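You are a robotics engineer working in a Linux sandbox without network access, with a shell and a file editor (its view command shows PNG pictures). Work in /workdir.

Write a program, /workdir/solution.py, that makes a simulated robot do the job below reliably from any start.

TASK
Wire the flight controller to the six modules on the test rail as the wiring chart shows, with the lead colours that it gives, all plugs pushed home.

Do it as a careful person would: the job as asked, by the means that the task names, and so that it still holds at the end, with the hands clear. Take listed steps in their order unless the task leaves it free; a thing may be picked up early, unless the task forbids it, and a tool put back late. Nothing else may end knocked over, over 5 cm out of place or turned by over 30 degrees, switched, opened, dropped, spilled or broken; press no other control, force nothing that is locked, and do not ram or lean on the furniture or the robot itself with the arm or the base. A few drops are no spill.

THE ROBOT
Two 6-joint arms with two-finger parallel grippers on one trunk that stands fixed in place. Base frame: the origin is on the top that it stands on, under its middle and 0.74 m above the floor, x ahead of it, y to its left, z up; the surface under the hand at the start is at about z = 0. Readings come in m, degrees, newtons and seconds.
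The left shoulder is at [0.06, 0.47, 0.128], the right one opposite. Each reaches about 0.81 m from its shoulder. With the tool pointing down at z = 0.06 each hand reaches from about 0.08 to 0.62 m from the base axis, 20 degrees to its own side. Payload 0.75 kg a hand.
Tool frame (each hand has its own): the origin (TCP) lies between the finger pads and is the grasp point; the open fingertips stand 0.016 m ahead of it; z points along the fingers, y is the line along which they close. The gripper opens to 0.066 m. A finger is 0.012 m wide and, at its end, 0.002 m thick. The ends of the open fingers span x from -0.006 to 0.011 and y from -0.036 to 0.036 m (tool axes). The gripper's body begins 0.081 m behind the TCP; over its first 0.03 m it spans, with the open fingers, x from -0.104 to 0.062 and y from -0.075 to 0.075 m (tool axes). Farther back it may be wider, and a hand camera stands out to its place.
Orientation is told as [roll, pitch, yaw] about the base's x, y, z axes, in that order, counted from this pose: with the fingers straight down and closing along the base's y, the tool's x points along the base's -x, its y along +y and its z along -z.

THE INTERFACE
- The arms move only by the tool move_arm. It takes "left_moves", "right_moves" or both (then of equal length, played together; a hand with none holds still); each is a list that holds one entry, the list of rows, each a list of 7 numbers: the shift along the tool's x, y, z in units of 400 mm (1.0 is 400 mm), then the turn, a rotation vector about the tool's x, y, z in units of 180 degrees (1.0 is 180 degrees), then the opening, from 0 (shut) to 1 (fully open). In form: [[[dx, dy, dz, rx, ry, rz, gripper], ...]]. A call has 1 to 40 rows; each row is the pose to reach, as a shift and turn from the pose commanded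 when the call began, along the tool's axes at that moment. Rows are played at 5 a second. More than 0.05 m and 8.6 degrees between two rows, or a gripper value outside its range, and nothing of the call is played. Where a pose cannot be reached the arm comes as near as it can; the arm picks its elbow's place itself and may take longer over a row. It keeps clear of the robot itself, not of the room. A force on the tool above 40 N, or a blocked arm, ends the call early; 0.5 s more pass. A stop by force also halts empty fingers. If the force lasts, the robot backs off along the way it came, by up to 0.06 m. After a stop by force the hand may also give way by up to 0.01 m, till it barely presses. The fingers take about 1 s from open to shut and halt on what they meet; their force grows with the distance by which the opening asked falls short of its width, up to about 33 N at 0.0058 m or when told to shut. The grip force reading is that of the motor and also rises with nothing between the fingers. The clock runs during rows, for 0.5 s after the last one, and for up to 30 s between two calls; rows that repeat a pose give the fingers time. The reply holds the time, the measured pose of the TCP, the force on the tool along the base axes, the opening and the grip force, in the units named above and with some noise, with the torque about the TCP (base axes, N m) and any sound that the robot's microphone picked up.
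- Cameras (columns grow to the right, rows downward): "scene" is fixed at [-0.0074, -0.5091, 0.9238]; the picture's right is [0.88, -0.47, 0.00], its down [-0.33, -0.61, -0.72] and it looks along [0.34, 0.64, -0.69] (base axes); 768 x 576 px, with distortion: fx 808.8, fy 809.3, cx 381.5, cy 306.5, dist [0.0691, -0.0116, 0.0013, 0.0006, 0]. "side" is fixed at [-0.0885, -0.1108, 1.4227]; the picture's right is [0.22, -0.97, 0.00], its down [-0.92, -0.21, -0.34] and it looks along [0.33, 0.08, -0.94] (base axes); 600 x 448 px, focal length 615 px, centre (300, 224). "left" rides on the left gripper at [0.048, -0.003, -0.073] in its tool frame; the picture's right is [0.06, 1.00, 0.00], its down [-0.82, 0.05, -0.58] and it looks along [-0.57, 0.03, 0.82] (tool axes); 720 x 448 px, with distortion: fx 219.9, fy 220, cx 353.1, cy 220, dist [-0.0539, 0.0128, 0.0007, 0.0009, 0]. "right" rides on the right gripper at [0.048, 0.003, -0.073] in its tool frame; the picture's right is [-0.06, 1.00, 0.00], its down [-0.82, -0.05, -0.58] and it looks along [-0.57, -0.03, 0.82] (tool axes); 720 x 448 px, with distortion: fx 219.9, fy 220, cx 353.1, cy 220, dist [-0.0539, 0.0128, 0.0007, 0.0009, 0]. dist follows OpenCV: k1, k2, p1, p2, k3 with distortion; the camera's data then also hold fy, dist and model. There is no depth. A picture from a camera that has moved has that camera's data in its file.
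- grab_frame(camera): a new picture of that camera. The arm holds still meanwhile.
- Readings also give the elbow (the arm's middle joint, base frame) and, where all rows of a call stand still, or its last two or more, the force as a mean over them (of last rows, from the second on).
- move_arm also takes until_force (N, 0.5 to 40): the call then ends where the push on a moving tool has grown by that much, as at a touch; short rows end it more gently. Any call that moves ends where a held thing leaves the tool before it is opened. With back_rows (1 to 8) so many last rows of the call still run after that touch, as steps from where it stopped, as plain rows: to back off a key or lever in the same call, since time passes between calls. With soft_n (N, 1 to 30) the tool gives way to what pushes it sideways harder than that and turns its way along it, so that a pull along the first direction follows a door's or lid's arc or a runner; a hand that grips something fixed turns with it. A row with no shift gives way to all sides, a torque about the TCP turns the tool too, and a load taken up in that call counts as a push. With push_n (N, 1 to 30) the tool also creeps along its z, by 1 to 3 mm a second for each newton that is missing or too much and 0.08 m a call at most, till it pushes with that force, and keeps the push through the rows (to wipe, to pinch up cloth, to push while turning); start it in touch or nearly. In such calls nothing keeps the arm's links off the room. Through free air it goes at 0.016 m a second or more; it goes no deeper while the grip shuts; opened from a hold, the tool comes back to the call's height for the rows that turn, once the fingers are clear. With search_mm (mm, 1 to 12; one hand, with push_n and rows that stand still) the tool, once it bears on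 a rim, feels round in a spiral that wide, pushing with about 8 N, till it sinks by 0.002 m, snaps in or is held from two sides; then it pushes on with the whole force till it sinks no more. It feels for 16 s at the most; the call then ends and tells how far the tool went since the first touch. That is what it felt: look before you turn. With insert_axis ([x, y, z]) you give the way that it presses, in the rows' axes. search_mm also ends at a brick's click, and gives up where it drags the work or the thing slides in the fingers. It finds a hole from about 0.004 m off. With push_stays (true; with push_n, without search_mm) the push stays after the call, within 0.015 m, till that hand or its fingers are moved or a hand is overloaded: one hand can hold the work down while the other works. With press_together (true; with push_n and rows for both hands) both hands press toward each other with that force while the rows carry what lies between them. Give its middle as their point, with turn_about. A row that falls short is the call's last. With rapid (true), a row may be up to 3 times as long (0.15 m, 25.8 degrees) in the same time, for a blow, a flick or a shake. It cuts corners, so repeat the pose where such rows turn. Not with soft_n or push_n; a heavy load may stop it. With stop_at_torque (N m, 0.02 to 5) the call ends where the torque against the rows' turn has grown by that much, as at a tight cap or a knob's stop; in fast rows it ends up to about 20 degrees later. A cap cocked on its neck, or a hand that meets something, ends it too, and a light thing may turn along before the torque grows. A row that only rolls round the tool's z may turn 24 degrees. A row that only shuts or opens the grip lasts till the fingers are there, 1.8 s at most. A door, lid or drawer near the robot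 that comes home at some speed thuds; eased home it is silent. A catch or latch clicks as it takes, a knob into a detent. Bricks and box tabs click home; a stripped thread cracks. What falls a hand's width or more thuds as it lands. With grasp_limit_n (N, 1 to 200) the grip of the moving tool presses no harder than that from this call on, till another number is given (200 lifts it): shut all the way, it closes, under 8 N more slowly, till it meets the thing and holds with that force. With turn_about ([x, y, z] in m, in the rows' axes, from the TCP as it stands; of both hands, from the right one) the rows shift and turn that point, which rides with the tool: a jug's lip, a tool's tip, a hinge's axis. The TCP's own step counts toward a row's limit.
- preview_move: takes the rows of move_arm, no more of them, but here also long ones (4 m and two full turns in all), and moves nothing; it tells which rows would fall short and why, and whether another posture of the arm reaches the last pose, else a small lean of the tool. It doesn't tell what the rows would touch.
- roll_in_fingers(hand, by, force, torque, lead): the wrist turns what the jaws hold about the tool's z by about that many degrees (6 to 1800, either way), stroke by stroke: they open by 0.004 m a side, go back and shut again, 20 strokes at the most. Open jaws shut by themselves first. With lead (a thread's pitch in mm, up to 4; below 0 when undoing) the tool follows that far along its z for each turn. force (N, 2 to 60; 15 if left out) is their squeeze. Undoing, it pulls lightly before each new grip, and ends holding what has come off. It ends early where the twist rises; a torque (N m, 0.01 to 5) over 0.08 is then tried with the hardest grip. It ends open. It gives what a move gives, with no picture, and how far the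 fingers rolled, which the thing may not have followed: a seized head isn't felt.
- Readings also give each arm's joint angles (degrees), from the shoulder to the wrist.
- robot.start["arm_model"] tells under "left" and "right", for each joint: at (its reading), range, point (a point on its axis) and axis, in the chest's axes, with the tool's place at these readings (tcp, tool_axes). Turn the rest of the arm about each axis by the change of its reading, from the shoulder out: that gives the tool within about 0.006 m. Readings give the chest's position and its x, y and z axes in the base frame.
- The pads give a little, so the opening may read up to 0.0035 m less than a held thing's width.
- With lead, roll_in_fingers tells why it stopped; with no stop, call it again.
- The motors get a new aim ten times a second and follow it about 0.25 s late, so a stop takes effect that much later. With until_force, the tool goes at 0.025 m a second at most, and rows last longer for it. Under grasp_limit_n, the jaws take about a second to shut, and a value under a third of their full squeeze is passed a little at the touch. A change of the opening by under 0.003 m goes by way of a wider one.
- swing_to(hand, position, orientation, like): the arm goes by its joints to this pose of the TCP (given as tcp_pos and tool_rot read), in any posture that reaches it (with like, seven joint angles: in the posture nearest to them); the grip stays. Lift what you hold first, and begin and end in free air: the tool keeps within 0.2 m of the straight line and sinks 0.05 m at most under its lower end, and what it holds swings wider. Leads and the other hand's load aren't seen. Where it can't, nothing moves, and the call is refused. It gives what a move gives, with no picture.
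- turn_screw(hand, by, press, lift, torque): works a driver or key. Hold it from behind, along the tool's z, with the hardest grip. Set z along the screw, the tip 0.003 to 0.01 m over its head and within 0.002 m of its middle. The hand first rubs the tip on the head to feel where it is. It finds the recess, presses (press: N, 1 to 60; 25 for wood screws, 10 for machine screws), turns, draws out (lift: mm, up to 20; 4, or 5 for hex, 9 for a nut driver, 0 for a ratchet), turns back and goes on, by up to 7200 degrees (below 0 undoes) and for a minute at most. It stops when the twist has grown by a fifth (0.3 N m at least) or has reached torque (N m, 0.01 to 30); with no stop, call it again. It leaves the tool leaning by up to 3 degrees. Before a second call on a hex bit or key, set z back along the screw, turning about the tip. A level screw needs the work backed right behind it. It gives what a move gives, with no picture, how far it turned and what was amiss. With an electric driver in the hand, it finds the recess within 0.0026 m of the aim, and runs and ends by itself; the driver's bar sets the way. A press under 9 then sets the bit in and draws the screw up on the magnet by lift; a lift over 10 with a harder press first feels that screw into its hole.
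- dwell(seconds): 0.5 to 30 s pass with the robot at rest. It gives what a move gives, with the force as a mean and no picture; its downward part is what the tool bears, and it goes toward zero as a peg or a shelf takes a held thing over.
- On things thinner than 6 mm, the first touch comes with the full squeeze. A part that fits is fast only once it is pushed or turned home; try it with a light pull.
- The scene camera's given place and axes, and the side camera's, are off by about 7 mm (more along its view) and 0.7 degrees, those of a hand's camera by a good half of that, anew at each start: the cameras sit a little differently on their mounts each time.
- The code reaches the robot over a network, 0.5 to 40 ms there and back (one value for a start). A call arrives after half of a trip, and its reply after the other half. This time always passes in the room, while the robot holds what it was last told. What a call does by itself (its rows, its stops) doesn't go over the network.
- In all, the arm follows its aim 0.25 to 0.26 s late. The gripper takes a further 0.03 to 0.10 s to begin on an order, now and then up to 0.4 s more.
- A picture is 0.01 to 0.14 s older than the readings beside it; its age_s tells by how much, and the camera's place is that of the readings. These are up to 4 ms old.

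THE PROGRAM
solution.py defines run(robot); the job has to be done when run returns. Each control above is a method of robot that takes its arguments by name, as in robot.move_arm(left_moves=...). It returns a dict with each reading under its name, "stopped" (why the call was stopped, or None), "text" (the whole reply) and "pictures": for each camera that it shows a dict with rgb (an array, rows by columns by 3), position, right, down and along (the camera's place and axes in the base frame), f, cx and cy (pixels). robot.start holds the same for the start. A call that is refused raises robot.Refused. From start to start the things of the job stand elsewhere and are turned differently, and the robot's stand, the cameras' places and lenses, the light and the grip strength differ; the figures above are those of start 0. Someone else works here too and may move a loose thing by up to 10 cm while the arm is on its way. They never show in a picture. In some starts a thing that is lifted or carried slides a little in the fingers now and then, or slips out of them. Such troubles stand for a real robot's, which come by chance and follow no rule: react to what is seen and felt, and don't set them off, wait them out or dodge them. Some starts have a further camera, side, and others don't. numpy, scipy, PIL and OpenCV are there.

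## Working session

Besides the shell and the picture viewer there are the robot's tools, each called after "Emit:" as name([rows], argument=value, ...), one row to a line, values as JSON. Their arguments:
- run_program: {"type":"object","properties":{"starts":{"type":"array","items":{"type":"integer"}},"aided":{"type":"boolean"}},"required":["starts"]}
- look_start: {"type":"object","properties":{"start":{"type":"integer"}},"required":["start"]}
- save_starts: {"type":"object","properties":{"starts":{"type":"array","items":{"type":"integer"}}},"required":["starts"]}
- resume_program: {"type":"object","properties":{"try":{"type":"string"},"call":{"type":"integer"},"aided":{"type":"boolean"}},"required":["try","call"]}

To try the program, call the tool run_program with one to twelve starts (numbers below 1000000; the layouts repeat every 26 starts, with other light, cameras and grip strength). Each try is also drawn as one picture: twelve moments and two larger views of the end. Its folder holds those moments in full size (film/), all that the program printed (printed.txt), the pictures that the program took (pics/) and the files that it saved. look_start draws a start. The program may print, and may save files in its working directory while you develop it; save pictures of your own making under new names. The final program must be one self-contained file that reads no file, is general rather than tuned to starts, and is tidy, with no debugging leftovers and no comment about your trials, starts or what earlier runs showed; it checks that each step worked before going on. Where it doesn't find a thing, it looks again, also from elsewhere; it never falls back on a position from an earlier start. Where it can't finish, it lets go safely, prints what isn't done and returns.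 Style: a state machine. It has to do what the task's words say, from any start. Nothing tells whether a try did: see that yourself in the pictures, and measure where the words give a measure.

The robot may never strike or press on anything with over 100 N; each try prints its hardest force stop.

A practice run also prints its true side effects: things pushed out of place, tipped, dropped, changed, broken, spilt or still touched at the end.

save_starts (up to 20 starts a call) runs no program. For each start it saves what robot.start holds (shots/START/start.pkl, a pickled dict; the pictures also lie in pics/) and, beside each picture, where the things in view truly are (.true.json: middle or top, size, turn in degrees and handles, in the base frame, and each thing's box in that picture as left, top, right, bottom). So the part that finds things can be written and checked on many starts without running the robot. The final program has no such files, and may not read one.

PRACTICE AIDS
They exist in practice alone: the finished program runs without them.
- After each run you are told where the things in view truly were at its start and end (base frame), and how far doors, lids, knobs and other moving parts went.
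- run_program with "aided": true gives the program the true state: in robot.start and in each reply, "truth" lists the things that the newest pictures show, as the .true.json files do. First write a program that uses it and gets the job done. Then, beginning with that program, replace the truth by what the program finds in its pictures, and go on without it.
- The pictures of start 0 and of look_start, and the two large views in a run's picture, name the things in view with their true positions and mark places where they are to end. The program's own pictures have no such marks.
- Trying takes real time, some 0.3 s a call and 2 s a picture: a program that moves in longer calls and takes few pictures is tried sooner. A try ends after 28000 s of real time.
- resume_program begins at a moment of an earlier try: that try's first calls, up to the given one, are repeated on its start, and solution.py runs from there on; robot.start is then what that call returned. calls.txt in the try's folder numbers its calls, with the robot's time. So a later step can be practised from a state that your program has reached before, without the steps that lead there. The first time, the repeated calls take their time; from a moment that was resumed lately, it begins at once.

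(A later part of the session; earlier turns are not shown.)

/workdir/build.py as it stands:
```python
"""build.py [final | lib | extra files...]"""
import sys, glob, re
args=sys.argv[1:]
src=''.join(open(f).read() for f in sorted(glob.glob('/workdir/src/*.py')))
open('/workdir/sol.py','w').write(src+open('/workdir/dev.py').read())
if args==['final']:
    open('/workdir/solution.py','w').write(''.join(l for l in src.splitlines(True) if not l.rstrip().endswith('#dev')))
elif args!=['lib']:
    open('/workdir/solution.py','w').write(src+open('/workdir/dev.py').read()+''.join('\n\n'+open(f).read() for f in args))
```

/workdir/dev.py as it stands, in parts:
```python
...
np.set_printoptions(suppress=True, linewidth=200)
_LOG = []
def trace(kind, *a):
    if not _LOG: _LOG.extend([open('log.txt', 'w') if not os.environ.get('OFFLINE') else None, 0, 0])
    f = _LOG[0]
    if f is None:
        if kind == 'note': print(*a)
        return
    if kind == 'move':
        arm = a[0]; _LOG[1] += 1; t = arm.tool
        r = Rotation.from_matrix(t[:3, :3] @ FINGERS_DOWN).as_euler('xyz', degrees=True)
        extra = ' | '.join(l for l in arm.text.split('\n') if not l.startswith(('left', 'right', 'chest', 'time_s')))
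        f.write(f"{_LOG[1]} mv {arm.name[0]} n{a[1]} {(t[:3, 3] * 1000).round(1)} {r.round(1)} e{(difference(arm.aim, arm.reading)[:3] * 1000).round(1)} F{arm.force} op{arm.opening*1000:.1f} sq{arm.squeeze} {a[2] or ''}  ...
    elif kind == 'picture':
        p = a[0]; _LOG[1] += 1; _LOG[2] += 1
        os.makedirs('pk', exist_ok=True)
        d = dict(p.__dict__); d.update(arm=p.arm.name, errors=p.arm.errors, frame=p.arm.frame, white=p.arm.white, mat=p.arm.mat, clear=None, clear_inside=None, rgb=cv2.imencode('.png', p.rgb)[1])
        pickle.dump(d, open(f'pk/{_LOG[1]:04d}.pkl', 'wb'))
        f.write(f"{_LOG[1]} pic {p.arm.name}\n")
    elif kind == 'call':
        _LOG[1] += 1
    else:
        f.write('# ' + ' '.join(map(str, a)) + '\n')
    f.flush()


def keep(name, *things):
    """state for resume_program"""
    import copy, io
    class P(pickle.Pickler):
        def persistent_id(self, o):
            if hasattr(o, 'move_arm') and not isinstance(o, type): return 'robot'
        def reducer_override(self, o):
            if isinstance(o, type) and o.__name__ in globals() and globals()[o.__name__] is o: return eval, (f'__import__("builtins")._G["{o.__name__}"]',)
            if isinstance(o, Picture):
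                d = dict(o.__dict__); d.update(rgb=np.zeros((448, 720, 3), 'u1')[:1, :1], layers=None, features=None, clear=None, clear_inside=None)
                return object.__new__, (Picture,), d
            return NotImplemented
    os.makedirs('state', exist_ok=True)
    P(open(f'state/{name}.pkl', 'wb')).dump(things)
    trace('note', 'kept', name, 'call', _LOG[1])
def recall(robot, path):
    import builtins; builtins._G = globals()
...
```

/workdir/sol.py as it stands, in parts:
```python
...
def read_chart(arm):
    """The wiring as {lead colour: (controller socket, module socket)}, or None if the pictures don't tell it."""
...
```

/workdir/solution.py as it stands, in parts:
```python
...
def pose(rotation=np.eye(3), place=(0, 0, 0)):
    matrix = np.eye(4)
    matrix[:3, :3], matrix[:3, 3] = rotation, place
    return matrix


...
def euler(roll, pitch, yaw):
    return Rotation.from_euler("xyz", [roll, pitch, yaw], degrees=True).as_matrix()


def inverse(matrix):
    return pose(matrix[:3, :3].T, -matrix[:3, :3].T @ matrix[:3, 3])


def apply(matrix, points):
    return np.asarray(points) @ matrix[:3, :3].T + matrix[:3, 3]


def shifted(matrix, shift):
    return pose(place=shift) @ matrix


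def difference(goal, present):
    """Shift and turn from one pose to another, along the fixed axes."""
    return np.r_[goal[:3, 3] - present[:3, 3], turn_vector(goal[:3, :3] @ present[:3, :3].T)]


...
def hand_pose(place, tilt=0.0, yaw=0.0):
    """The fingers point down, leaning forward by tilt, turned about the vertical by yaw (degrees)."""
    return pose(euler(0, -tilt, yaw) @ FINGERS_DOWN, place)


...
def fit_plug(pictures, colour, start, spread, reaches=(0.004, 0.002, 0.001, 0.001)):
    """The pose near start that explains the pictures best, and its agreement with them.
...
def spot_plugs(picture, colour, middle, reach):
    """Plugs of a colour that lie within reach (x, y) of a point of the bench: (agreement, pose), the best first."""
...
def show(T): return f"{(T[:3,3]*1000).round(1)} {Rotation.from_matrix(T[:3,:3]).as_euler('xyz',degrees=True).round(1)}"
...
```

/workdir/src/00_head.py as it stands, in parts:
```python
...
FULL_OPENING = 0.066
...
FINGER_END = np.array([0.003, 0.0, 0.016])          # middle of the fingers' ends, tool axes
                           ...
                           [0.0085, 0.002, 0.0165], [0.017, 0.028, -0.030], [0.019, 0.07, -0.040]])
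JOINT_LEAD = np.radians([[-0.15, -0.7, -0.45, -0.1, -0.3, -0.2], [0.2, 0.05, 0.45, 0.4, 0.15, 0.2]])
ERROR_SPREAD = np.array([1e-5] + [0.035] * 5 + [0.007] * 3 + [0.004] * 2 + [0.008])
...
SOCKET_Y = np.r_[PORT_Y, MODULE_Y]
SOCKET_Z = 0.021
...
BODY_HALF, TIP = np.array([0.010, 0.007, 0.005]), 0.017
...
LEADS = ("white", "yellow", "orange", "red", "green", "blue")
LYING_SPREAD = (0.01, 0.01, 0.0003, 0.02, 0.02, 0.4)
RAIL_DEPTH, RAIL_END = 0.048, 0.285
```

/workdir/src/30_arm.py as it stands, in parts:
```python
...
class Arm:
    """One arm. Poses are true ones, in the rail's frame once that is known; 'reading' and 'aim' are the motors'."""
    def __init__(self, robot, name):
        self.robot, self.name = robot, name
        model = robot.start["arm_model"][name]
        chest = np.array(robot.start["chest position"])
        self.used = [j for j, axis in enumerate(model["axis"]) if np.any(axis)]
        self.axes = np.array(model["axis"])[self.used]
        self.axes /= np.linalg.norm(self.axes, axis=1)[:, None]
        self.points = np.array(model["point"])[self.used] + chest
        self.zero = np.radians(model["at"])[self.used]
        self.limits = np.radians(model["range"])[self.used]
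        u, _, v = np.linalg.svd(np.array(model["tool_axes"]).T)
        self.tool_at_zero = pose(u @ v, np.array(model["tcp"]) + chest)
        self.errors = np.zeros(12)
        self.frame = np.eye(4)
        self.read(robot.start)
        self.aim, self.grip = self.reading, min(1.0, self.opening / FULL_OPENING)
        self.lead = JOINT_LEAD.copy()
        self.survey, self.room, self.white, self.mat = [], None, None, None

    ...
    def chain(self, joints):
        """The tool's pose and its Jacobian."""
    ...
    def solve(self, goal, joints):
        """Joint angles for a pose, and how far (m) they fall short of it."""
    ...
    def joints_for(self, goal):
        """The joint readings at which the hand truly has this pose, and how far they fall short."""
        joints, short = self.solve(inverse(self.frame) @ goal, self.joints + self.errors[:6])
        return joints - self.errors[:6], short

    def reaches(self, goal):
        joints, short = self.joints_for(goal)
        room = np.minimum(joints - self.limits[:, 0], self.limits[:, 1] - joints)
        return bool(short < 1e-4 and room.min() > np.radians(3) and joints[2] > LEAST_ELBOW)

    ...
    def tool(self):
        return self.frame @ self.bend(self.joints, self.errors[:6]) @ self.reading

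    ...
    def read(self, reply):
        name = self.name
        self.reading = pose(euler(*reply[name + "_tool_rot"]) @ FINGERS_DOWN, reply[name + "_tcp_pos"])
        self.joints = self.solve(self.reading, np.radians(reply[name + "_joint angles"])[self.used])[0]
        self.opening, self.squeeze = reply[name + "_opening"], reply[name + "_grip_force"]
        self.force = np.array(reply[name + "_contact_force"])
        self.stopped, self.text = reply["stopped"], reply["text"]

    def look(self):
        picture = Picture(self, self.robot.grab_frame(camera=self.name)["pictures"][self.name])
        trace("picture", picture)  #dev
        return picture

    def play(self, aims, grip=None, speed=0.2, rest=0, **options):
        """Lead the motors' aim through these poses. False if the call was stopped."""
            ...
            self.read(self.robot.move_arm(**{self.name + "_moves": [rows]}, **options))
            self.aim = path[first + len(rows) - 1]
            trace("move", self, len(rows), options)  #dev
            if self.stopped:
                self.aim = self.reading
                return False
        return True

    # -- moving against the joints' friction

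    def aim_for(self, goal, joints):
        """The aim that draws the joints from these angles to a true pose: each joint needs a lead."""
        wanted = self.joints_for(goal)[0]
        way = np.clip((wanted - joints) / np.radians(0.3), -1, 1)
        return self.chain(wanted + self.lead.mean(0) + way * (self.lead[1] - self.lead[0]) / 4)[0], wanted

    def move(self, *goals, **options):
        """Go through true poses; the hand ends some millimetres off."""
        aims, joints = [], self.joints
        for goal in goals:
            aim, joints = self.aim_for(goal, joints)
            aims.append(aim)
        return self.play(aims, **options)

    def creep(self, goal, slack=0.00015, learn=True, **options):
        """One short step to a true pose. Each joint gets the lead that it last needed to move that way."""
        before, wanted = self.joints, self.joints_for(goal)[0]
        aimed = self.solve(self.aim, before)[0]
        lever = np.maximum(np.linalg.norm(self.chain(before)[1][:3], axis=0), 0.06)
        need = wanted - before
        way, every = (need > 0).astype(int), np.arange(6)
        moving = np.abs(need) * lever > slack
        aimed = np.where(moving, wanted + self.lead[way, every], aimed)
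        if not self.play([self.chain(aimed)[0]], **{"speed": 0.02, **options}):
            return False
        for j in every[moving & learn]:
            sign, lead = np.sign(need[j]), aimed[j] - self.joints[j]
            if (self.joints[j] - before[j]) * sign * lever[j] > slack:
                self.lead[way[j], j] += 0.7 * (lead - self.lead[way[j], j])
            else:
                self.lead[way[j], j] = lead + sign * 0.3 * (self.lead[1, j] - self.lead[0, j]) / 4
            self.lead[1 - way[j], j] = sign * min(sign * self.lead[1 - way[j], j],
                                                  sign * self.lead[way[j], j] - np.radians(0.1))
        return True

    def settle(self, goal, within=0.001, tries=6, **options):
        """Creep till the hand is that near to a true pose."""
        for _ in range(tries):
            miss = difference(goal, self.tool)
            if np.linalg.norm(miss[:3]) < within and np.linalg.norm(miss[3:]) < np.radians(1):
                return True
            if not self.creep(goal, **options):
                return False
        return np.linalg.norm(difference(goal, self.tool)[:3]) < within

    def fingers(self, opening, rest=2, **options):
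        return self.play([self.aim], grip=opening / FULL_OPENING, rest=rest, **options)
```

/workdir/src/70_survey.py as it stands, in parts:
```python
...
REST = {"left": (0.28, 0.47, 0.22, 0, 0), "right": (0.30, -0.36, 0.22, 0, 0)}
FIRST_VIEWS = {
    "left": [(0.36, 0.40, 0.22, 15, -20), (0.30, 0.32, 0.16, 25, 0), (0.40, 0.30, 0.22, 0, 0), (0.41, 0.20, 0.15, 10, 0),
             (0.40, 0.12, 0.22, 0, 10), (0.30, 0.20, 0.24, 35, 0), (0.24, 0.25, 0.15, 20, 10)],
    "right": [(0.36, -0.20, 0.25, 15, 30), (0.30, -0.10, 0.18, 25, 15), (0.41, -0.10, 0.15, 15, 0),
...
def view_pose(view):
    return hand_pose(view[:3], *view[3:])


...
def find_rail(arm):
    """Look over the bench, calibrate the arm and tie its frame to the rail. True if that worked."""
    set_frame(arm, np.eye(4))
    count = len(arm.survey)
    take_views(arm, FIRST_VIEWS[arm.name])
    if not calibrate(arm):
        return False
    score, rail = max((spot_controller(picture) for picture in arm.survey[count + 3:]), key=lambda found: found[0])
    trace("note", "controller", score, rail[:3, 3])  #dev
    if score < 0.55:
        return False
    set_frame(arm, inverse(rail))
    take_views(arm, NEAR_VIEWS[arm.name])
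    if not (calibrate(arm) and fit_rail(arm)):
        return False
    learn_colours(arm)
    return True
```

View /workdir/tmp/a.png

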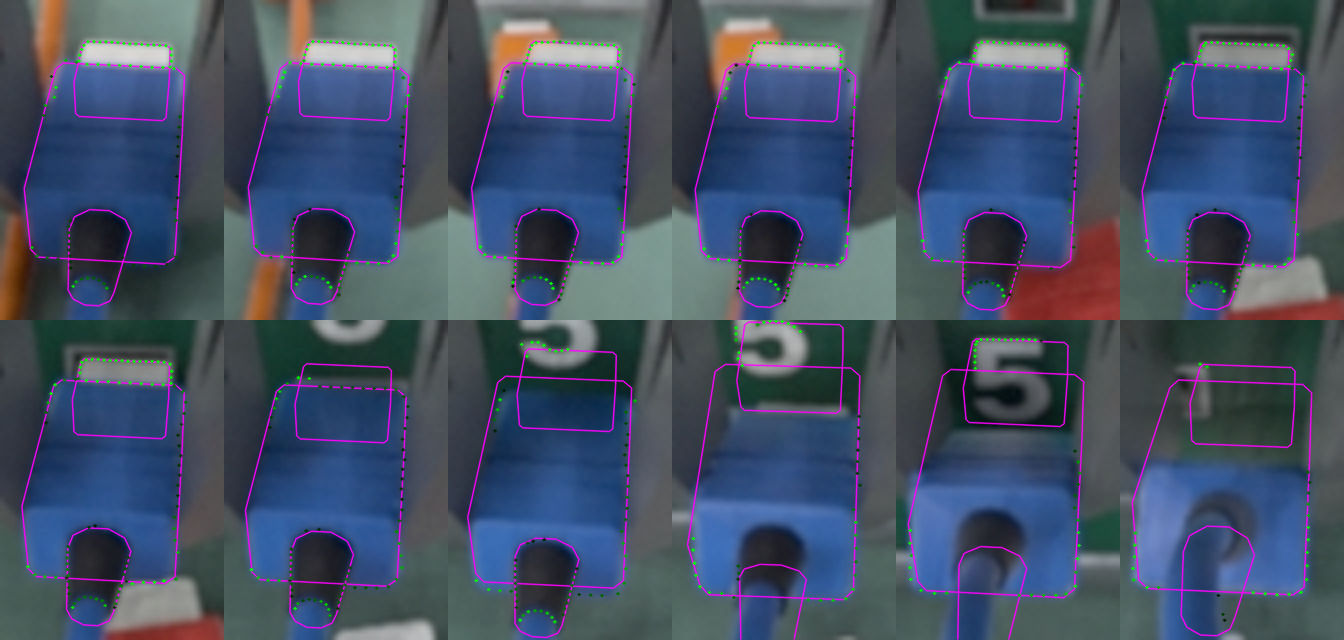

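```bash
cd /workdir && python3 - <<'EOF'
s=open('/workdir/src/30_arm.py').read()
a=s.index("    # -- moving against the joints' friction")
s=s[:a]+'''    # -- moving against the joints' friction

    def note_leads(self, before, learning):
        """Each joint trails its aim by a lead that depends on the way it moves; keep those up to date."""
        lead, went = self.solve(self.aim, self.joints)[0] - self.joints, self.joints - before
        trace("lead", self, lead, went)  #dev
        for j in np.flatnonzero(np.abs(went) > np.radians(0.04)):
            self.way[j] = way = int(went[j] > 0)
            if learning[j]:
                change = 0.7 * (lead[j] - self.lead[way, j])
                self.lead[:, j] += np.where(np.arange(2) == way, change, 0.5 * change)
        self.lead = np.clip(self.lead, JOINT_LEAD - LEAD_RANGE, JOINT_LEAD + LEAD_RANGE)

    def move(self, *goals, **options):
        """Go through true poses; the hand ends some millimetres off."""
        aims, joints = [], self.joints
        for goal in goals:
            before, joints = joints, self.joints_for(goal)[0]
            way = np.clip((joints - before) / np.radians(0.5), -1, 1)
            aims.append(self.chain(joints + self.lead.mean(0) + 0.4 * way * (self.lead[1] - self.lead[0]))[0])
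        if not self.play(aims, **options):
            return False
        self.note_leads(before, np.abs(joints - before) > np.radians(1.5))
        return True

    def creep(self, goal, slack=0.0008, **options):
        """One short step to a true pose. A joint turns back only if it is off by more than the slack."""
        before, wanted = self.joints, self.joints_for(goal)[0]
        lever = np.maximum(np.linalg.norm(self.chain(before)[1][:3], axis=0), 0.06)
        way, every = (wanted > before).astype(int), np.arange(6)
        moving = np.abs(wanted - before) * lever > np.where(way == self.way, 0.00015, slack)
        aimed = np.where(moving, wanted + self.lead[way, every], self.solve(self.aim, before)[0])
        if not self.play([self.chain(aimed)[0]], **{"speed": 0.025, **options}):
            return False
        stuck = moving & (np.abs(self.joints - before) < np.radians(0.04))
        self.lead[way, every] += stuck * (2 * way - 1) * np.minimum(np.abs(wanted - before), 0.1 * (self.lead[1] - self.lead[0]))
        self.note_leads(before, moving)
        return True

    def miss(self, goal):
        return difference(goal, self.tool)

    def settle(self, goal, within=0.001, tries=4, **options):
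        """Creep till the hand is that near to a true pose."""
        for _ in range(tries):
            if np.linalg.norm(self.miss(goal)[:3]) < within or not self.creep(goal, **options):
                break
        return np.linalg.norm(self.miss(goal)[:3]) < within

    def fingers(self, opening, rest=2, **options):
        return self.play([self.aim], grip=opening / FULL_OPENING, rest=rest, **options)
'''
s=s.replace("self.lead = JOINT_LEAD.copy()","self.lead, self.way = JOINT_LEAD.copy(), np.zeros(6, int)")
open('/workdir/src/30_arm.py','w').write(s)
s=open('/workdir/src/00_head.py').read()
s=s.replace("JOINT_LEAD = np.radians([[-0.15, -0.7, -0.45, -0.1, -0.3, -0.2], [0.2, 0.05, 0.45, 0.4, 0.15, 0.2]])","JOINT_LEAD = np.radians([[-0.2, -0.9, -0.45, -0.15, -0.3, -0.2], [0.2, 0.2, 0.45, 0.35, 0.2, 0.2]])\nLEAD_RANGE = np.radians([0.3, 1.2, 0.6, 0.4, 0.4, 0.3])")
s=s.replace("LYING_SPREAD = (0.01, 0.01, 0.0003, 0.02, 0.02, 0.4)","LYING_SPREAD = (0.01, 0.01, 0.0005, 0.05, 0.05, 0.4)\nLOOSE_SPREAD = (0.005, 0.005, 0.003, 0.3, 0.2, 0.2)\nHELD_SPREAD = (0.003, 0.0004, 0.003, 0.015, 0.2, 0.015)")
open('/workdir/src/00_head.py','w').write(s)
s=open('/workdir/dev.py').read()
s=s.replace("    elif kind == 'call':","""    elif kind == 'lead':
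        with open('leads.txt', 'a') as g: g.write(a[0].name[0] + ' ' + ' '.join(f'{v:.3f}' for v in np.degrees(np.r_[a[0].joints, a[1], a[2]])) + '\\n')
    elif kind == 'call':""")
s=s.replace("""        f.write(f"{_LOG[1]} mv""","""        extra = extra.replace('; the commanded pose is now the measured one', '')
        a = (a[0], a[1], {k: v for k, v in a[2].items() if k != 'insert_axis'})
        f.write(f"{_LOG[1]} mv""")
s=s.replace("    if kind == 'move':","""    if kind == 'state':
        job, name = a
        f.write(f'== {name} call {_LOG[1]} t {time.time() - _T0:.0f}\\n')
        if name in ('scan', 'inspect', 'carry', 'check'): keep(f'{_LOG[1]:04d}_{name}', job)
    elif kind == 'move':""")
s=s.replace("_LOG = []","_LOG = []; _T0 = time.time()\ndef show(T): return f\"{(T[:3,3]*1000).round(1)} {Rotation.from_matrix(T[:3,:3]).as_euler('xyz',degrees=True).round(1)}\"")
s=s.replace("    trace('note', 'kept', name, 'call', _LOG[1])\n","")
open('/workdir/dev.py','w').write(s)
s=open('/workdir/src/70_survey.py').read()
s=s.replace("""[(0.36, 0.40, 0.22, 15, -20), (0.30, 0.32, 0.16, 25, 0), (0.40, 0.30, 0.22, 0, 0), (0.41, 0.20, 0.15, 10, 0),
             (0.40, 0.12, 0.22, 0, 10), (0.30, 0.20, 0.24, 35, 0), (0.24, 0.25, 0.15, 20, 10)]""","""[(0.36, 0.40, 0.22, 15, -20), (0.30, 0.32, 0.16, 25, 0), (0.40, 0.30, 0.22, 0, 0), (0.41, 0.17, 0.22, 10, 0),
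             (0.38, 0.08, 0.20, 10, 0), (0.41, 0.20, 0.15, 10, 0), (0.30, 0.20, 0.24, 35, 0), (0.24, 0.25, 0.15, 20, 10)]""")
s=s.replace("arm.survey[count + 3:]","arm.survey[max(count, len(arm.survey) - 3):]")
open('/workdir/src/70_survey.py','w').write(s)
EOF
cat > src/75_grasps.py <<'EOF'


# --------------------------------------------------------------------------- where a hand fits

def heading_of(plug):
    return np.degrees(np.arctan2(plug[1, 0], plug[0, 0]))


def upright(plug):
    """A plug is the same either way up: its pose with z upward."""
    return plug if plug[2, 2] >= 0 else plug @ pose(euler(180, 0, 0))


def lean_of(plug):
    """Roll and pitch of a plug in degrees."""
    return Rotation.from_matrix(upright(plug)[:3, :3]).as_euler("xyz", degrees=True)[:2]


def seated(socket, gap=0.0):
    """The pose of a plug that is home in a socket, or so far short of that."""
    return pose(place=(-BODY_HALF[0] - gap, SOCKET_Y[socket], SOCKET_Z))


def hand_points(opening):
    """Points on the fingers, the camera and the gripper's body, in tool axes."""
    points = [(x, side * (opening / 2 + y), FINGER_END[2] - up)
              for up in (0, 0.005, 0.01, 0.017, 0.025, 0.035, 0.045, 0.056) for side in (1, -1)
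              for x in np.linspace(-0.0025 - 0.1 * up, 0.0085 + 0.18 * up, 3) for y in np.linspace(0, 0.002 + 0.57 * up, 3)]
    points += itertools.product((0.035, 0.05, 0.065), (-0.02, 0, 0.02), (-0.062,))
    points += itertools.product((-0.02, 0.02), (-0.075, -0.04, 0.04, 0.075), (-0.05,))
    points += itertools.product((-0.104, -0.06), (-0.035, 0, 0.035), (-0.081, -0.11))
    return np.array(points)


def gap_to(points, frame, low, high):
    """The least distance from some points to a box; below 0 if one lies within it."""
    local = apply(inverse(frame), points)
    beyond = np.maximum(np.subtract(low, local), local - high)
    return float(np.min(np.linalg.norm(np.maximum(beyond, 0), axis=1) + np.minimum(beyond.max(1), 0)))


def room_for(hand, opening, plugs):
    """How far the hand, there and on its way down, stays off the rail, the chart and these plugs."""
    points = apply(hand, hand_points(opening))
    points = np.concatenate([points + [0, 0, up] for up in (0, 0.008, 0.016, 0.024)])
    gaps = [gap_to(points, np.eye(4), *box) for box in RAIL_BOXES] + [gap_to(points, *CHART_BOX)]
    return min(gaps + [gap_to(points, plug, (-TIP, -0.007, -0.005), (0.012, 0.007, 0.005)) for plug in plugs])


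def grasp_on(plug, tilt, along=-0.002, backward=False):
    """The hand's pose with its fingers' ends low on both sides of a plug's body."""
    place = apply(plug, (along, 0, 0))
    place[2] = max(place[2] - 0.002, 0.0013 + 0.0052 * np.sin(np.radians(abs(tilt))))
    return hand_pose(place, tilt, heading_of(plug) + 180 * backward) @ pose(place=-FINGER_END)
EOF
cat >> src/00_head.py <<'EOF'
RAIL_BOXES = [((-0.007, -RAIL_END, -0.01), (RAIL_DEPTH + 0.007, RAIL_END, 0.007)),
              ((0.0, -0.267, 0.0), (RAIL_DEPTH, 0.267, 0.046)),
              ((0.008, -0.262, 0.0), (RAIL_DEPTH, 0.262, 0.058)),
              ((0.018, 0.115, 0.0), (RAIL_DEPTH, 0.155, 0.085)), ((0.018, -0.155, 0.0), (RAIL_DEPTH, -0.115, 0.085))]
EOF
cat > src/80_job.py <<'EOF'


# --------------------------------------------------------------------------- the job

CHART_BOX = (pose(euler(0, 30, 0), (0.07, 0, 0)), (0, -0.21, 0), (0.03, 0.235, 0.32))
OVERVIEWS = [(-0.06, 0.17, 0.21, 5, 0), (-0.05, -0.05, 0.20, 10, 0), (-0.12, -0.14, 0.19, 5, 0), (-0.17, 0.10, 0.21, 0, 0)]
GRASP_OPENING = 0.024


class Sighting:
    def __init__(self, colour, plug, score):
        self.colour, self.pose, self.score = colour, upright(plug), score

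    @property
    def place(self):
        return self.pose[:3, 3]


class Job:
    """The state machine: each state is a method that returns the next one."""

    def __init__(self, robot):
        self.left, self.right = Arm(robot, "left"), Arm(robot, "right")
        self.arm, self.wiring = self.left, None
        self.home, self.loose, self.pictures = {}, [], []
        self.failures = dict.fromkeys(LEADS, 0)
        self.target = self.socket = self.held = self.tilt = None
        self.rounds = 0

    def run(self):
        state = self.survey
        while state:
            trace("state", self, state.__name__)  #dev
            state = state()

    # -- helpers

    def park(self, arm):
        self.rise(arm)
        arm.move(arm.frame @ view_pose(REST[arm.name]), grip=1.0)

    def rise(self, arm, height=0.11):
        if arm.tool[2, 3] < height - 0.02:
            arm.move(shifted(arm.tool, (0, 0, height - arm.tool[2, 3])))

    def use(self, arm):
        if arm is not self.arm:
            self.park(self.arm)
        self.arm = arm

    def open_sockets(self, colour):
        return [socket for socket in self.wiring[colour] if socket not in self.home]

    def others(self, sighting):
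        return [other.pose for other in self.loose if other is not sighting] + [seated(socket) for socket in self.home]

    def find_loose(self, pictures, colour, middle, reach):
        """The plugs of a colour that lie about in these pictures, the surest first."""
        found = []
        for picture in pictures:
            for score, plug in spot_plugs(picture, colour, middle, reach):
                if score > 0.3 and all(np.linalg.norm(other.place - plug[:3, 3]) > 0.009 for other in found):
                    fits = [fit_plug(pictures, colour, plug @ pose(euler(roll, 0, 0)), LOOSE_SPREAD) for roll in (0, 90)]
                    found.append(Sighting(colour, *max(fits, key=lambda fit: fit[1])))
        kept = []
        taken = [seated(socket)[:3, 3] for socket in self.home]
        for sighting in sorted(found, key=lambda sighting: -sighting.score):
            if sighting.score > 0.45 and all(np.linalg.norm(sighting.place - place) > 0.011 for place in taken):
                kept.append(sighting), taken.append(sighting.place)
        return kept

    def direct_grasp(self, sighting, socket, arms):
        """An arm and a tilt with which a plug can be taken and put into a socket."""
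        for tilt in (20, 10, 28, 0):
            hand = grasp_on(sighting.pose, tilt)
            inserted = seated(socket) @ inverse(sighting.pose) @ hand
            for arm in arms:
                if (all(arm.reaches(goal) for goal in (hand, shifted(hand, (0, 0, 0.05)), inserted))
                        and room_for(hand, GRASP_OPENING, self.others(sighting)) > 0):
                    return arm, tilt
        return None

    # -- states

    def survey(self):
        self.park(self.right)
        for arm in (self.left, self.right):
            self.use(arm)
            if not any(find_rail(arm) for _ in range(2)):
                return self.finish
        self.wiring = read_chart(self.left)
        trace("note", self.wiring)  #dev
        return self.scan if self.wiring else self.finish

    def scan(self):
        self.rounds += 1
        if len(self.home) == len(SOCKET_Y) or self.rounds > 24:
            return self.check
        self.use(self.left)
        self.rise(self.arm)
        self.pictures = []
        for view in OVERVIEWS:
            self.arm.move(view_pose(view), grip=1.0, rest=1)
            self.pictures.append(self.arm.look())
        self.loose = []
        for colour in LEADS:
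            if self.open_sockets(colour):
                self.loose += self.find_loose(self.pictures, colour, (-0.12, -0.01), (0.16, 0.34))[:len(self.open_sockets(colour))]
        for sighting in self.loose:  #dev
            trace("note", "loose", sighting.colour, show(sighting.pose), round(sighting.score, 2))  #dev
        return self.choose

    def choose(self):
        options = []
        for sighting in self.loose:
            sockets = self.open_sockets(sighting.colour)
            twins = [other for other in self.loose if other.colour == sighting.colour and other is not sighting]
            for socket in sockets:
                cost = 2 * self.failures[sighting.colour] - 10 * sighting.place[0] + 4 * (1 - sighting.score) + 2 * len(sockets)
                for other in self.loose:
                    for each in sockets:
                        under = other.place[0] > -0.075 and abs(other.place[1] - SOCKET_Y[each]) < 0.03
                        if under and other is not sighting:
                            cost += 5 if each == socket else 2 * (other.colour != sighting.colour)
                if twins and len(sockets) == 2:
                    side = np.sign(sighting.place[1] - twins[0].place[1])
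                    cost += 1.0 * (side != np.sign(SOCKET_Y[socket] - SOCKET_Y[sum(sockets) - socket]))
                    cost += 0.5 * (side != np.sign(SOCKET_Y[socket] - sighting.place[1]))
                cost += 3 * (abs(lean_of(sighting.pose)[0]) > 35)
                way = self.direct_grasp(sighting, socket, (self.left, self.right))
                options.append((cost + (0 if way else 1.5), sighting, socket, way))
        if not options:
            return self.check
        cost, self.target, self.socket, way = min(options, key=lambda option: option[0])
        trace("note", "choose", self.target.colour, show(self.target.pose), self.socket, round(cost, 1), way and (way[0].name, way[1]))  #dev
        self.relay = way is None
        if way is None:
            way = next(((arm, tilt) for tilt in (20, 10, 28, 0) for arm in (self.left, self.right)
                        if arm.reaches(grasp_on(self.target.pose, tilt)) and room_for(grasp_on(self.target.pose, tilt), GRASP_OPENING, self.others(self.target)) > 0), None)
        if way is None:
            return self.setback("no way to take it")
        self.use(way[0])
        self.tilt = way[1]
        return self.inspect

    def setback(self, why):
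        trace("note", "SETBACK", why)  #dev
        self.failures[self.target.colour] += 1
        return self.scan

    def inspect(self):
        arm, target = self.arm, self.target
        self.rise(arm)
        hand = grasp_on(target.pose, self.tilt)
        back = -0.015 * target.pose[:3, 0] * [1, 1, 0]
        arm.move(shifted(hand, (0, 0, 0.10)), shifted(hand, back + (0, 0, 0.06)), grip=GRASP_OPENING / FULL_OPENING, rest=1)
        pictures = [arm.look()]
        near = self.find_loose(pictures, target.colour, target.place, (0.025, 0.025))
        if not near:
            return self.setback("it isn't there any more")
        plug = min(near, key=lambda sighting: np.linalg.norm(sighting.place - target.place)).pose
        arm.move(shifted(grasp_on(plug, self.tilt), (0, 0, 0.024)), speed=0.08, rest=1)
        pictures.append(arm.look())
        plug, target.score = fit_plug(pictures, target.colour, plug, LOOSE_SPREAD)
        target.pose = upright(plug)
        trace("note", "close", show(target.pose), round(target.score, 2))  #dev
        return self.grasp

    def grasp(self):
        arm, target = self.arm, self.target
        hand = grasp_on(target.pose, self.tilt)
        for height in (0.017, 0.011, 0.005, 0.001):
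            arm.creep(shifted(hand, (0, 0, height)))
        arm.settle(hand, 0.001, 2)
        arm.look()  #dev
        trace("note", "miss", (arm.miss(hand)[:3] * 1000).round(1))  #dev
        arm.fingers(0, rest=4)
        self.held = inverse(arm.tool) @ target.pose
        if not 0.0118 < arm.opening < 0.0148:
            arm.look()  #dev
            self.let_go()
            return self.setback(f"the fingers hold {arm.opening}")
        arm.move(shifted(arm.tool, (0, 0, 0.045)), speed=0.06)
        if not self.see_held():
            self.relay = True
        return self.lay_down if self.relay else self.carry

    def see_held(self):
        """Measure how the plug lies in the fingers. False if it can't be put into a socket like that."""
        picture = self.arm.look()
        pitch = np.degrees(np.arctan2(self.held[2, 0], -self.held[0, 0]))
        start = pose(euler(180, -pitch, 180), self.held[:3, 3] * [1, 0, 1])
        fits = [fit_plug([picture], self.target.colour, picture.tool @ start @ pose(euler(0, pitch, 0)), HELD_SPREAD)
                for pitch in (0, -12, 12)]
        plug, score = max(fits, key=lambda fit: fit[1])
        self.held = inverse(picture.tool) @ plug
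        trace("note", "held", show(self.held), round(score, 2))  #dev
        return score > 0.7

    def let_go(self):
        arm = self.arm
        arm.fingers(0.022, rest=3)
        arm.move(arm.tool @ pose(place=(0, 0, -0.025)), speed=0.05)

    def hand_at(self, gap, up=0.0):
        """The hand's pose with the plug's tip so far before its socket."""
        return shifted(seated(self.socket, TIP - BODY_HALF[0] + gap), (0, 0, up)) @ inverse(self.held)

    def carry(self):
        arm = self.arm
        arm.move(self.hand_at(0.04, 0.035), self.hand_at(0.034), speed=0.12)
        arm.creep(self.hand_at(0.026))
        if not self.see_held():
            return self.lay_down
        self.tries = 0
        return self.align

    def align(self):
        arm = self.arm
        for _ in range(4):
            for gap in (0.019, 0.014, 0.010, 0.006, 0.0025):
                arm.creep(self.hand_at(gap), slack=0.0012)
            miss = apply(arm.tool @ self.held, (TIP, 0, 0)) - (0, SOCKET_Y[self.socket], SOCKET_Z)
            trace("note", "tip", (miss * 1000).round(1))  #dev
            if np.abs(miss[1:]).max() < 0.0011:
                break
            arm.move(self.hand_at(0.028), speed=0.05)
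        return self.insert

    def insert(self):
        arm = self.arm
        arm.look()  #dev
        arm.play([arm.aim], rest=1, push_n=15, search_mm=3, insert_axis=arm.tool[0, :3].tolist())
        snapped, arm.aim = "snap" in arm.text, arm.reading
        tip = apply(arm.tool @ self.held, (TIP, 0, 0)) - (0, SOCKET_Y[self.socket], SOCKET_Z)
        trace("note", "in", (tip * 1000).round(1), snapped)  #dev
        arm.look()  #dev
        if snapped:
            self.home[self.socket] = self.target.colour
            self.let_go()
            arm.look()  #dev
            return self.scan
        self.tries += 1
        arm.move(shifted(arm.tool, (-0.03, 0, 0)), speed=0.04)
        return self.align if self.see_held() and self.tries < 3 else self.lay_down

    def lay_down(self):
        arm = self.arm
        spot = pose(euler(0, 0, -15), (-0.08, -0.17, 0.0065)) if self.relay else pose(place=(-0.09, SOCKET_Y[self.socket], 0.0065))
        hand = spot @ inverse(self.held)
        arm.move(shifted(hand, (0, 0, 0.04)), shifted(hand, (0, 0, 0.008)), speed=0.1)
        arm.creep(hand)
        self.let_go()
        arm.look()  #dev
        return self.scan

    def check(self):
        return self.finish

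    def finish(self):
        self.park(self.arm)
        print("home", len(self.home), self.failures, self.rounds)


def run(robot):
    Job(robot).run()
EOF
python3 build.py && python3 -c "import ast;ast.parse(open('/workdir/solution.py').read())"
```

```text
(no output)
```

Emit:
run_program(starts=[15,11,20])

```text
start 15: the program ran to its end; ended at 1025 s after 748 calls; force stops 1, the hardest at 40 N; side effects: none; picture: runs/014_start15/film.png
truly, at the start (base frame, m): blue signal lead middle [0.256, 0.217, 0.002]; blue signal plug middle [0.358, 0.236, 0.005], turned -92.0 degrees; blue signal plug middle [0.357, 0.192, 0.005], turned -92.0 degrees; yellow signal lead middle [0.256, -0.034, 0.002]; yellow signal plug middle [0.356, -0.006, 0.005], turned -86.0 degrees; yellow signal plug middle [0.359, -0.049, 0.005], turned -86.0 degrees; green signal lead middle [0.311, 0.454, 0.002]; green signal plug middle [0.414, 0.46, 0.005], turned -99.0 degrees; green signal plug middle [0.408, 0.417, 0.005], turned -99.0 degrees; white signal lead middle [0.28, 0.051, 0.002]; white signal plug middle [0.378, 0.085, 0.005], turned -83.0 degrees; white signal plug middle [0.383, 0.041, 0.005], turned -83.0 degrees; orange signal lead middle [0.342, 0.271, 0.002]; orange signal plug middle [0.44, 0.295, 0.005], turned -83.0 degrees; orange signal plug middle [0.445, 0.252, 0.005], turned -83.0 degrees; red signal lead middle [0.332, 0.142, 0.002]
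truly, at the end (base frame, m): blue signal lead middle [0.396, 0.291, 0.019]; blue signal plug middle [0.461, 0.436, 0.022], turned -86.0 degrees; blue signal plug middle [0.462, 0.148, 0.022], turned -90.0 degrees; yellow signal lead middle [0.379, 0.308, 0.015]; yellow signal plug middle [0.462, 0.382, 0.022], turned 90.0 degrees; yellow signal plug middle [0.462, 0.235, 0.022], turned -90.0 degrees; green signal lead middle [0.391, 0.303, 0.03]; green signal plug middle [0.462, 0.328, 0.022], turned -93.0 degrees; green signal plug middle [0.46, 0.181, 0.023], turned -106.0 degrees; white signal lead middle [0.348, 0.197, 0.007]; white signal plug middle [0.462, 0.264, 0.022], turned -90.0 degrees; white signal plug middle [0.414, 0.094, 0.006], turned -117.0 degrees; orange signal lead middle [0.38, 0.171, 0.011]; orange signal plug middle [0.462, 0.119, 0.022], turned -90.0 degrees; orange signal plug middle [0.395, 0.068, 0.005], turned -140.0 degrees; red signal lead middle [0.365, 0.145, 0.032]
home 9 {'white': 3, 'yellow': 2, 'orange': 2, 'red': 3, 'green': 0, 'blue': 1} 25

start 11: the program ran to its end; ended at 1054 s after 787 calls; force stops 0; side effects: none; picture: runs/014_start11/film.png
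truly, at the start (base frame, m): blue signal lead middle [0.335, 0.292, 0.002]; blue signal plug middle [0.435, 0.264, 0.005], turned -118.0 degrees; blue signal plug middle [0.414, 0.226, 0.005], turned -118.0 degrees; yellow signal lead middle [0.206, 0.011, 0.003]; yellow signal plug middle [0.309, 0.006, 0.005], turned -105.0 degrees; yellow signal plug middle [0.298, -0.037, 0.005], turned -105.0 degrees; green signal lead middle [0.254, 0.447, 0.002]; green signal plug middle [0.357, 0.436, 0.005], turned -108.0 degrees; green signal plug middle [0.343, 0.395, 0.005], turned -108.0 degrees; white signal lead middle [0.248, 0.046, 0.003]; white signal plug middle [0.342, 0.09, 0.005], turned -77.0 degrees; white signal plug middle [0.352, 0.047, 0.005], turned -78.0 degrees; orange signal lead middle [0.336, 0.359, 0.003]; orange signal plug middle [0.439, 0.383, 0.005], turned -94.0 degrees; orange signal plug middle [0.436, 0.339, 0.005], turned -94.0 degrees; red signal lead middle [0.255, 0.221, 0.002]
truly, at the end (base frame, m): blue signal lead middle [0.408, 0.296, 0.012]; blue signal plug middle [0.462, 0.437, 0.022], turned -90.0 degrees; blue signal plug middle [0.456, 0.141, 0.007], turned -132.0 degrees; yellow signal lead middle [0.371, 0.289, 0.013]; yellow signal plug middle [0.462, 0.382, 0.022], turned -90.0 degrees; yellow signal plug middle [0.462, 0.235, 0.022], turned -90.0 degrees; green signal lead middle [0.359, 0.31, 0.006]; green signal plug middle [0.462, 0.327, 0.022], turned -90.0 degrees; green signal plug middle [0.408, 0.384, 0.005], turned -23.0 degrees; white signal lead middle [0.353, 0.31, 0.01]; white signal plug middle [0.461, 0.266, 0.023], turned -96.0 degrees; white signal plug middle [0.333, 0.196, 0.005], turned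 -159.0 degrees; orange signal lead middle [0.377, 0.062, 0.02]; orange signal plug middle [0.461, 0.122, 0.022], turned -100.0 degrees; orange signal plug middle [0.462, 0.002, 0.022], turned -90.0 degrees; red signal lead middle [0.359, 0.228, 0.009]
home 11 {'white': 0, 'yellow': 0, 'orange': 0, 'red': 0, 'green': 1, 'blue': 0} 17

start 20: the program ran to its end; ended at 163 s after 89 calls; force stops 0; side effects: none; picture: runs/014_start20/film.png
truly, at the start (base frame, m): blue signal lead middle [0.328, 0.227, 0.002]; blue signal plug middle [0.429, 0.252, 0.005], turned -88.0 degrees; blue signal plug middle [0.43, 0.208, 0.005], turned -88.0 degrees; yellow signal lead middle [0.358, -0.102, 0.002]; yellow signal plug middle [0.454, -0.062, 0.005], turned -80.0 degrees; yellow signal plug middle [0.462, -0.105, 0.005], turned -80.0 degrees; green signal lead middle [0.335, 0.37, 0.002]; green signal plug middle [0.416, 0.428, 0.005], turned -58.0 degrees; green signal plug middle [0.44, 0.39, 0.005], turned -58.0 degrees; white signal lead middle [0.286, 0.024, 0.002]; white signal plug middle [0.36, 0.097, 0.005], turned -59.0 degrees; white signal plug middle [0.384, 0.06, 0.005], turned -58.0 degrees; orange signal lead middle [0.246, 0.304, 0.002]; orange signal plug middle [0.345, 0.333, 0.005], turned -86.0 degrees; orange signal plug middle [0.348, 0.289, 0.005], turned -86.0 degrees; red signal lead middle [0.346, 0.088, 0.003]
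truly, at the end (base frame, m): blue signal lead middle [0.328, 0.227, 0.002]; blue signal plug middle [0.429, 0.252, 0.005], turned -88.0 degrees; blue signal plug middle [0.43, 0.208, 0.005], turned -88.0 degrees; yellow signal lead middle [0.358, -0.102, 0.002]; yellow signal plug middle [0.454, -0.062, 0.005], turned -80.0 degrees; yellow signal plug middle [0.462, -0.105, 0.005], turned -80.0 degrees; green signal lead middle [0.335, 0.37, 0.002]; green signal plug middle [0.416, 0.428, 0.005], turned -58.0 degrees; green signal plug middle [0.44, 0.39, 0.005], turned -58.0 degrees; white signal lead middle [0.286, 0.024, 0.002]; white signal plug middle [0.36, 0.097, 0.005], turned -59.0 degrees; white signal plug middle [0.384, 0.06, 0.005], turned -58.0 degrees; orange signal lead middle [0.246, 0.304, 0.002]; orange signal plug middle [0.345, 0.333, 0.005], turned -86.0 degrees; orange signal plug middle [0.348, 0.289, 0.005], turned -86.0 degrees; red signal lead middle [0.346, 0.088, 0.003]
home 0 {'white': 0, 'yellow': 0, 'orange': 0, 'red': 0, 'green': 0, 'blue': 0} 0
```

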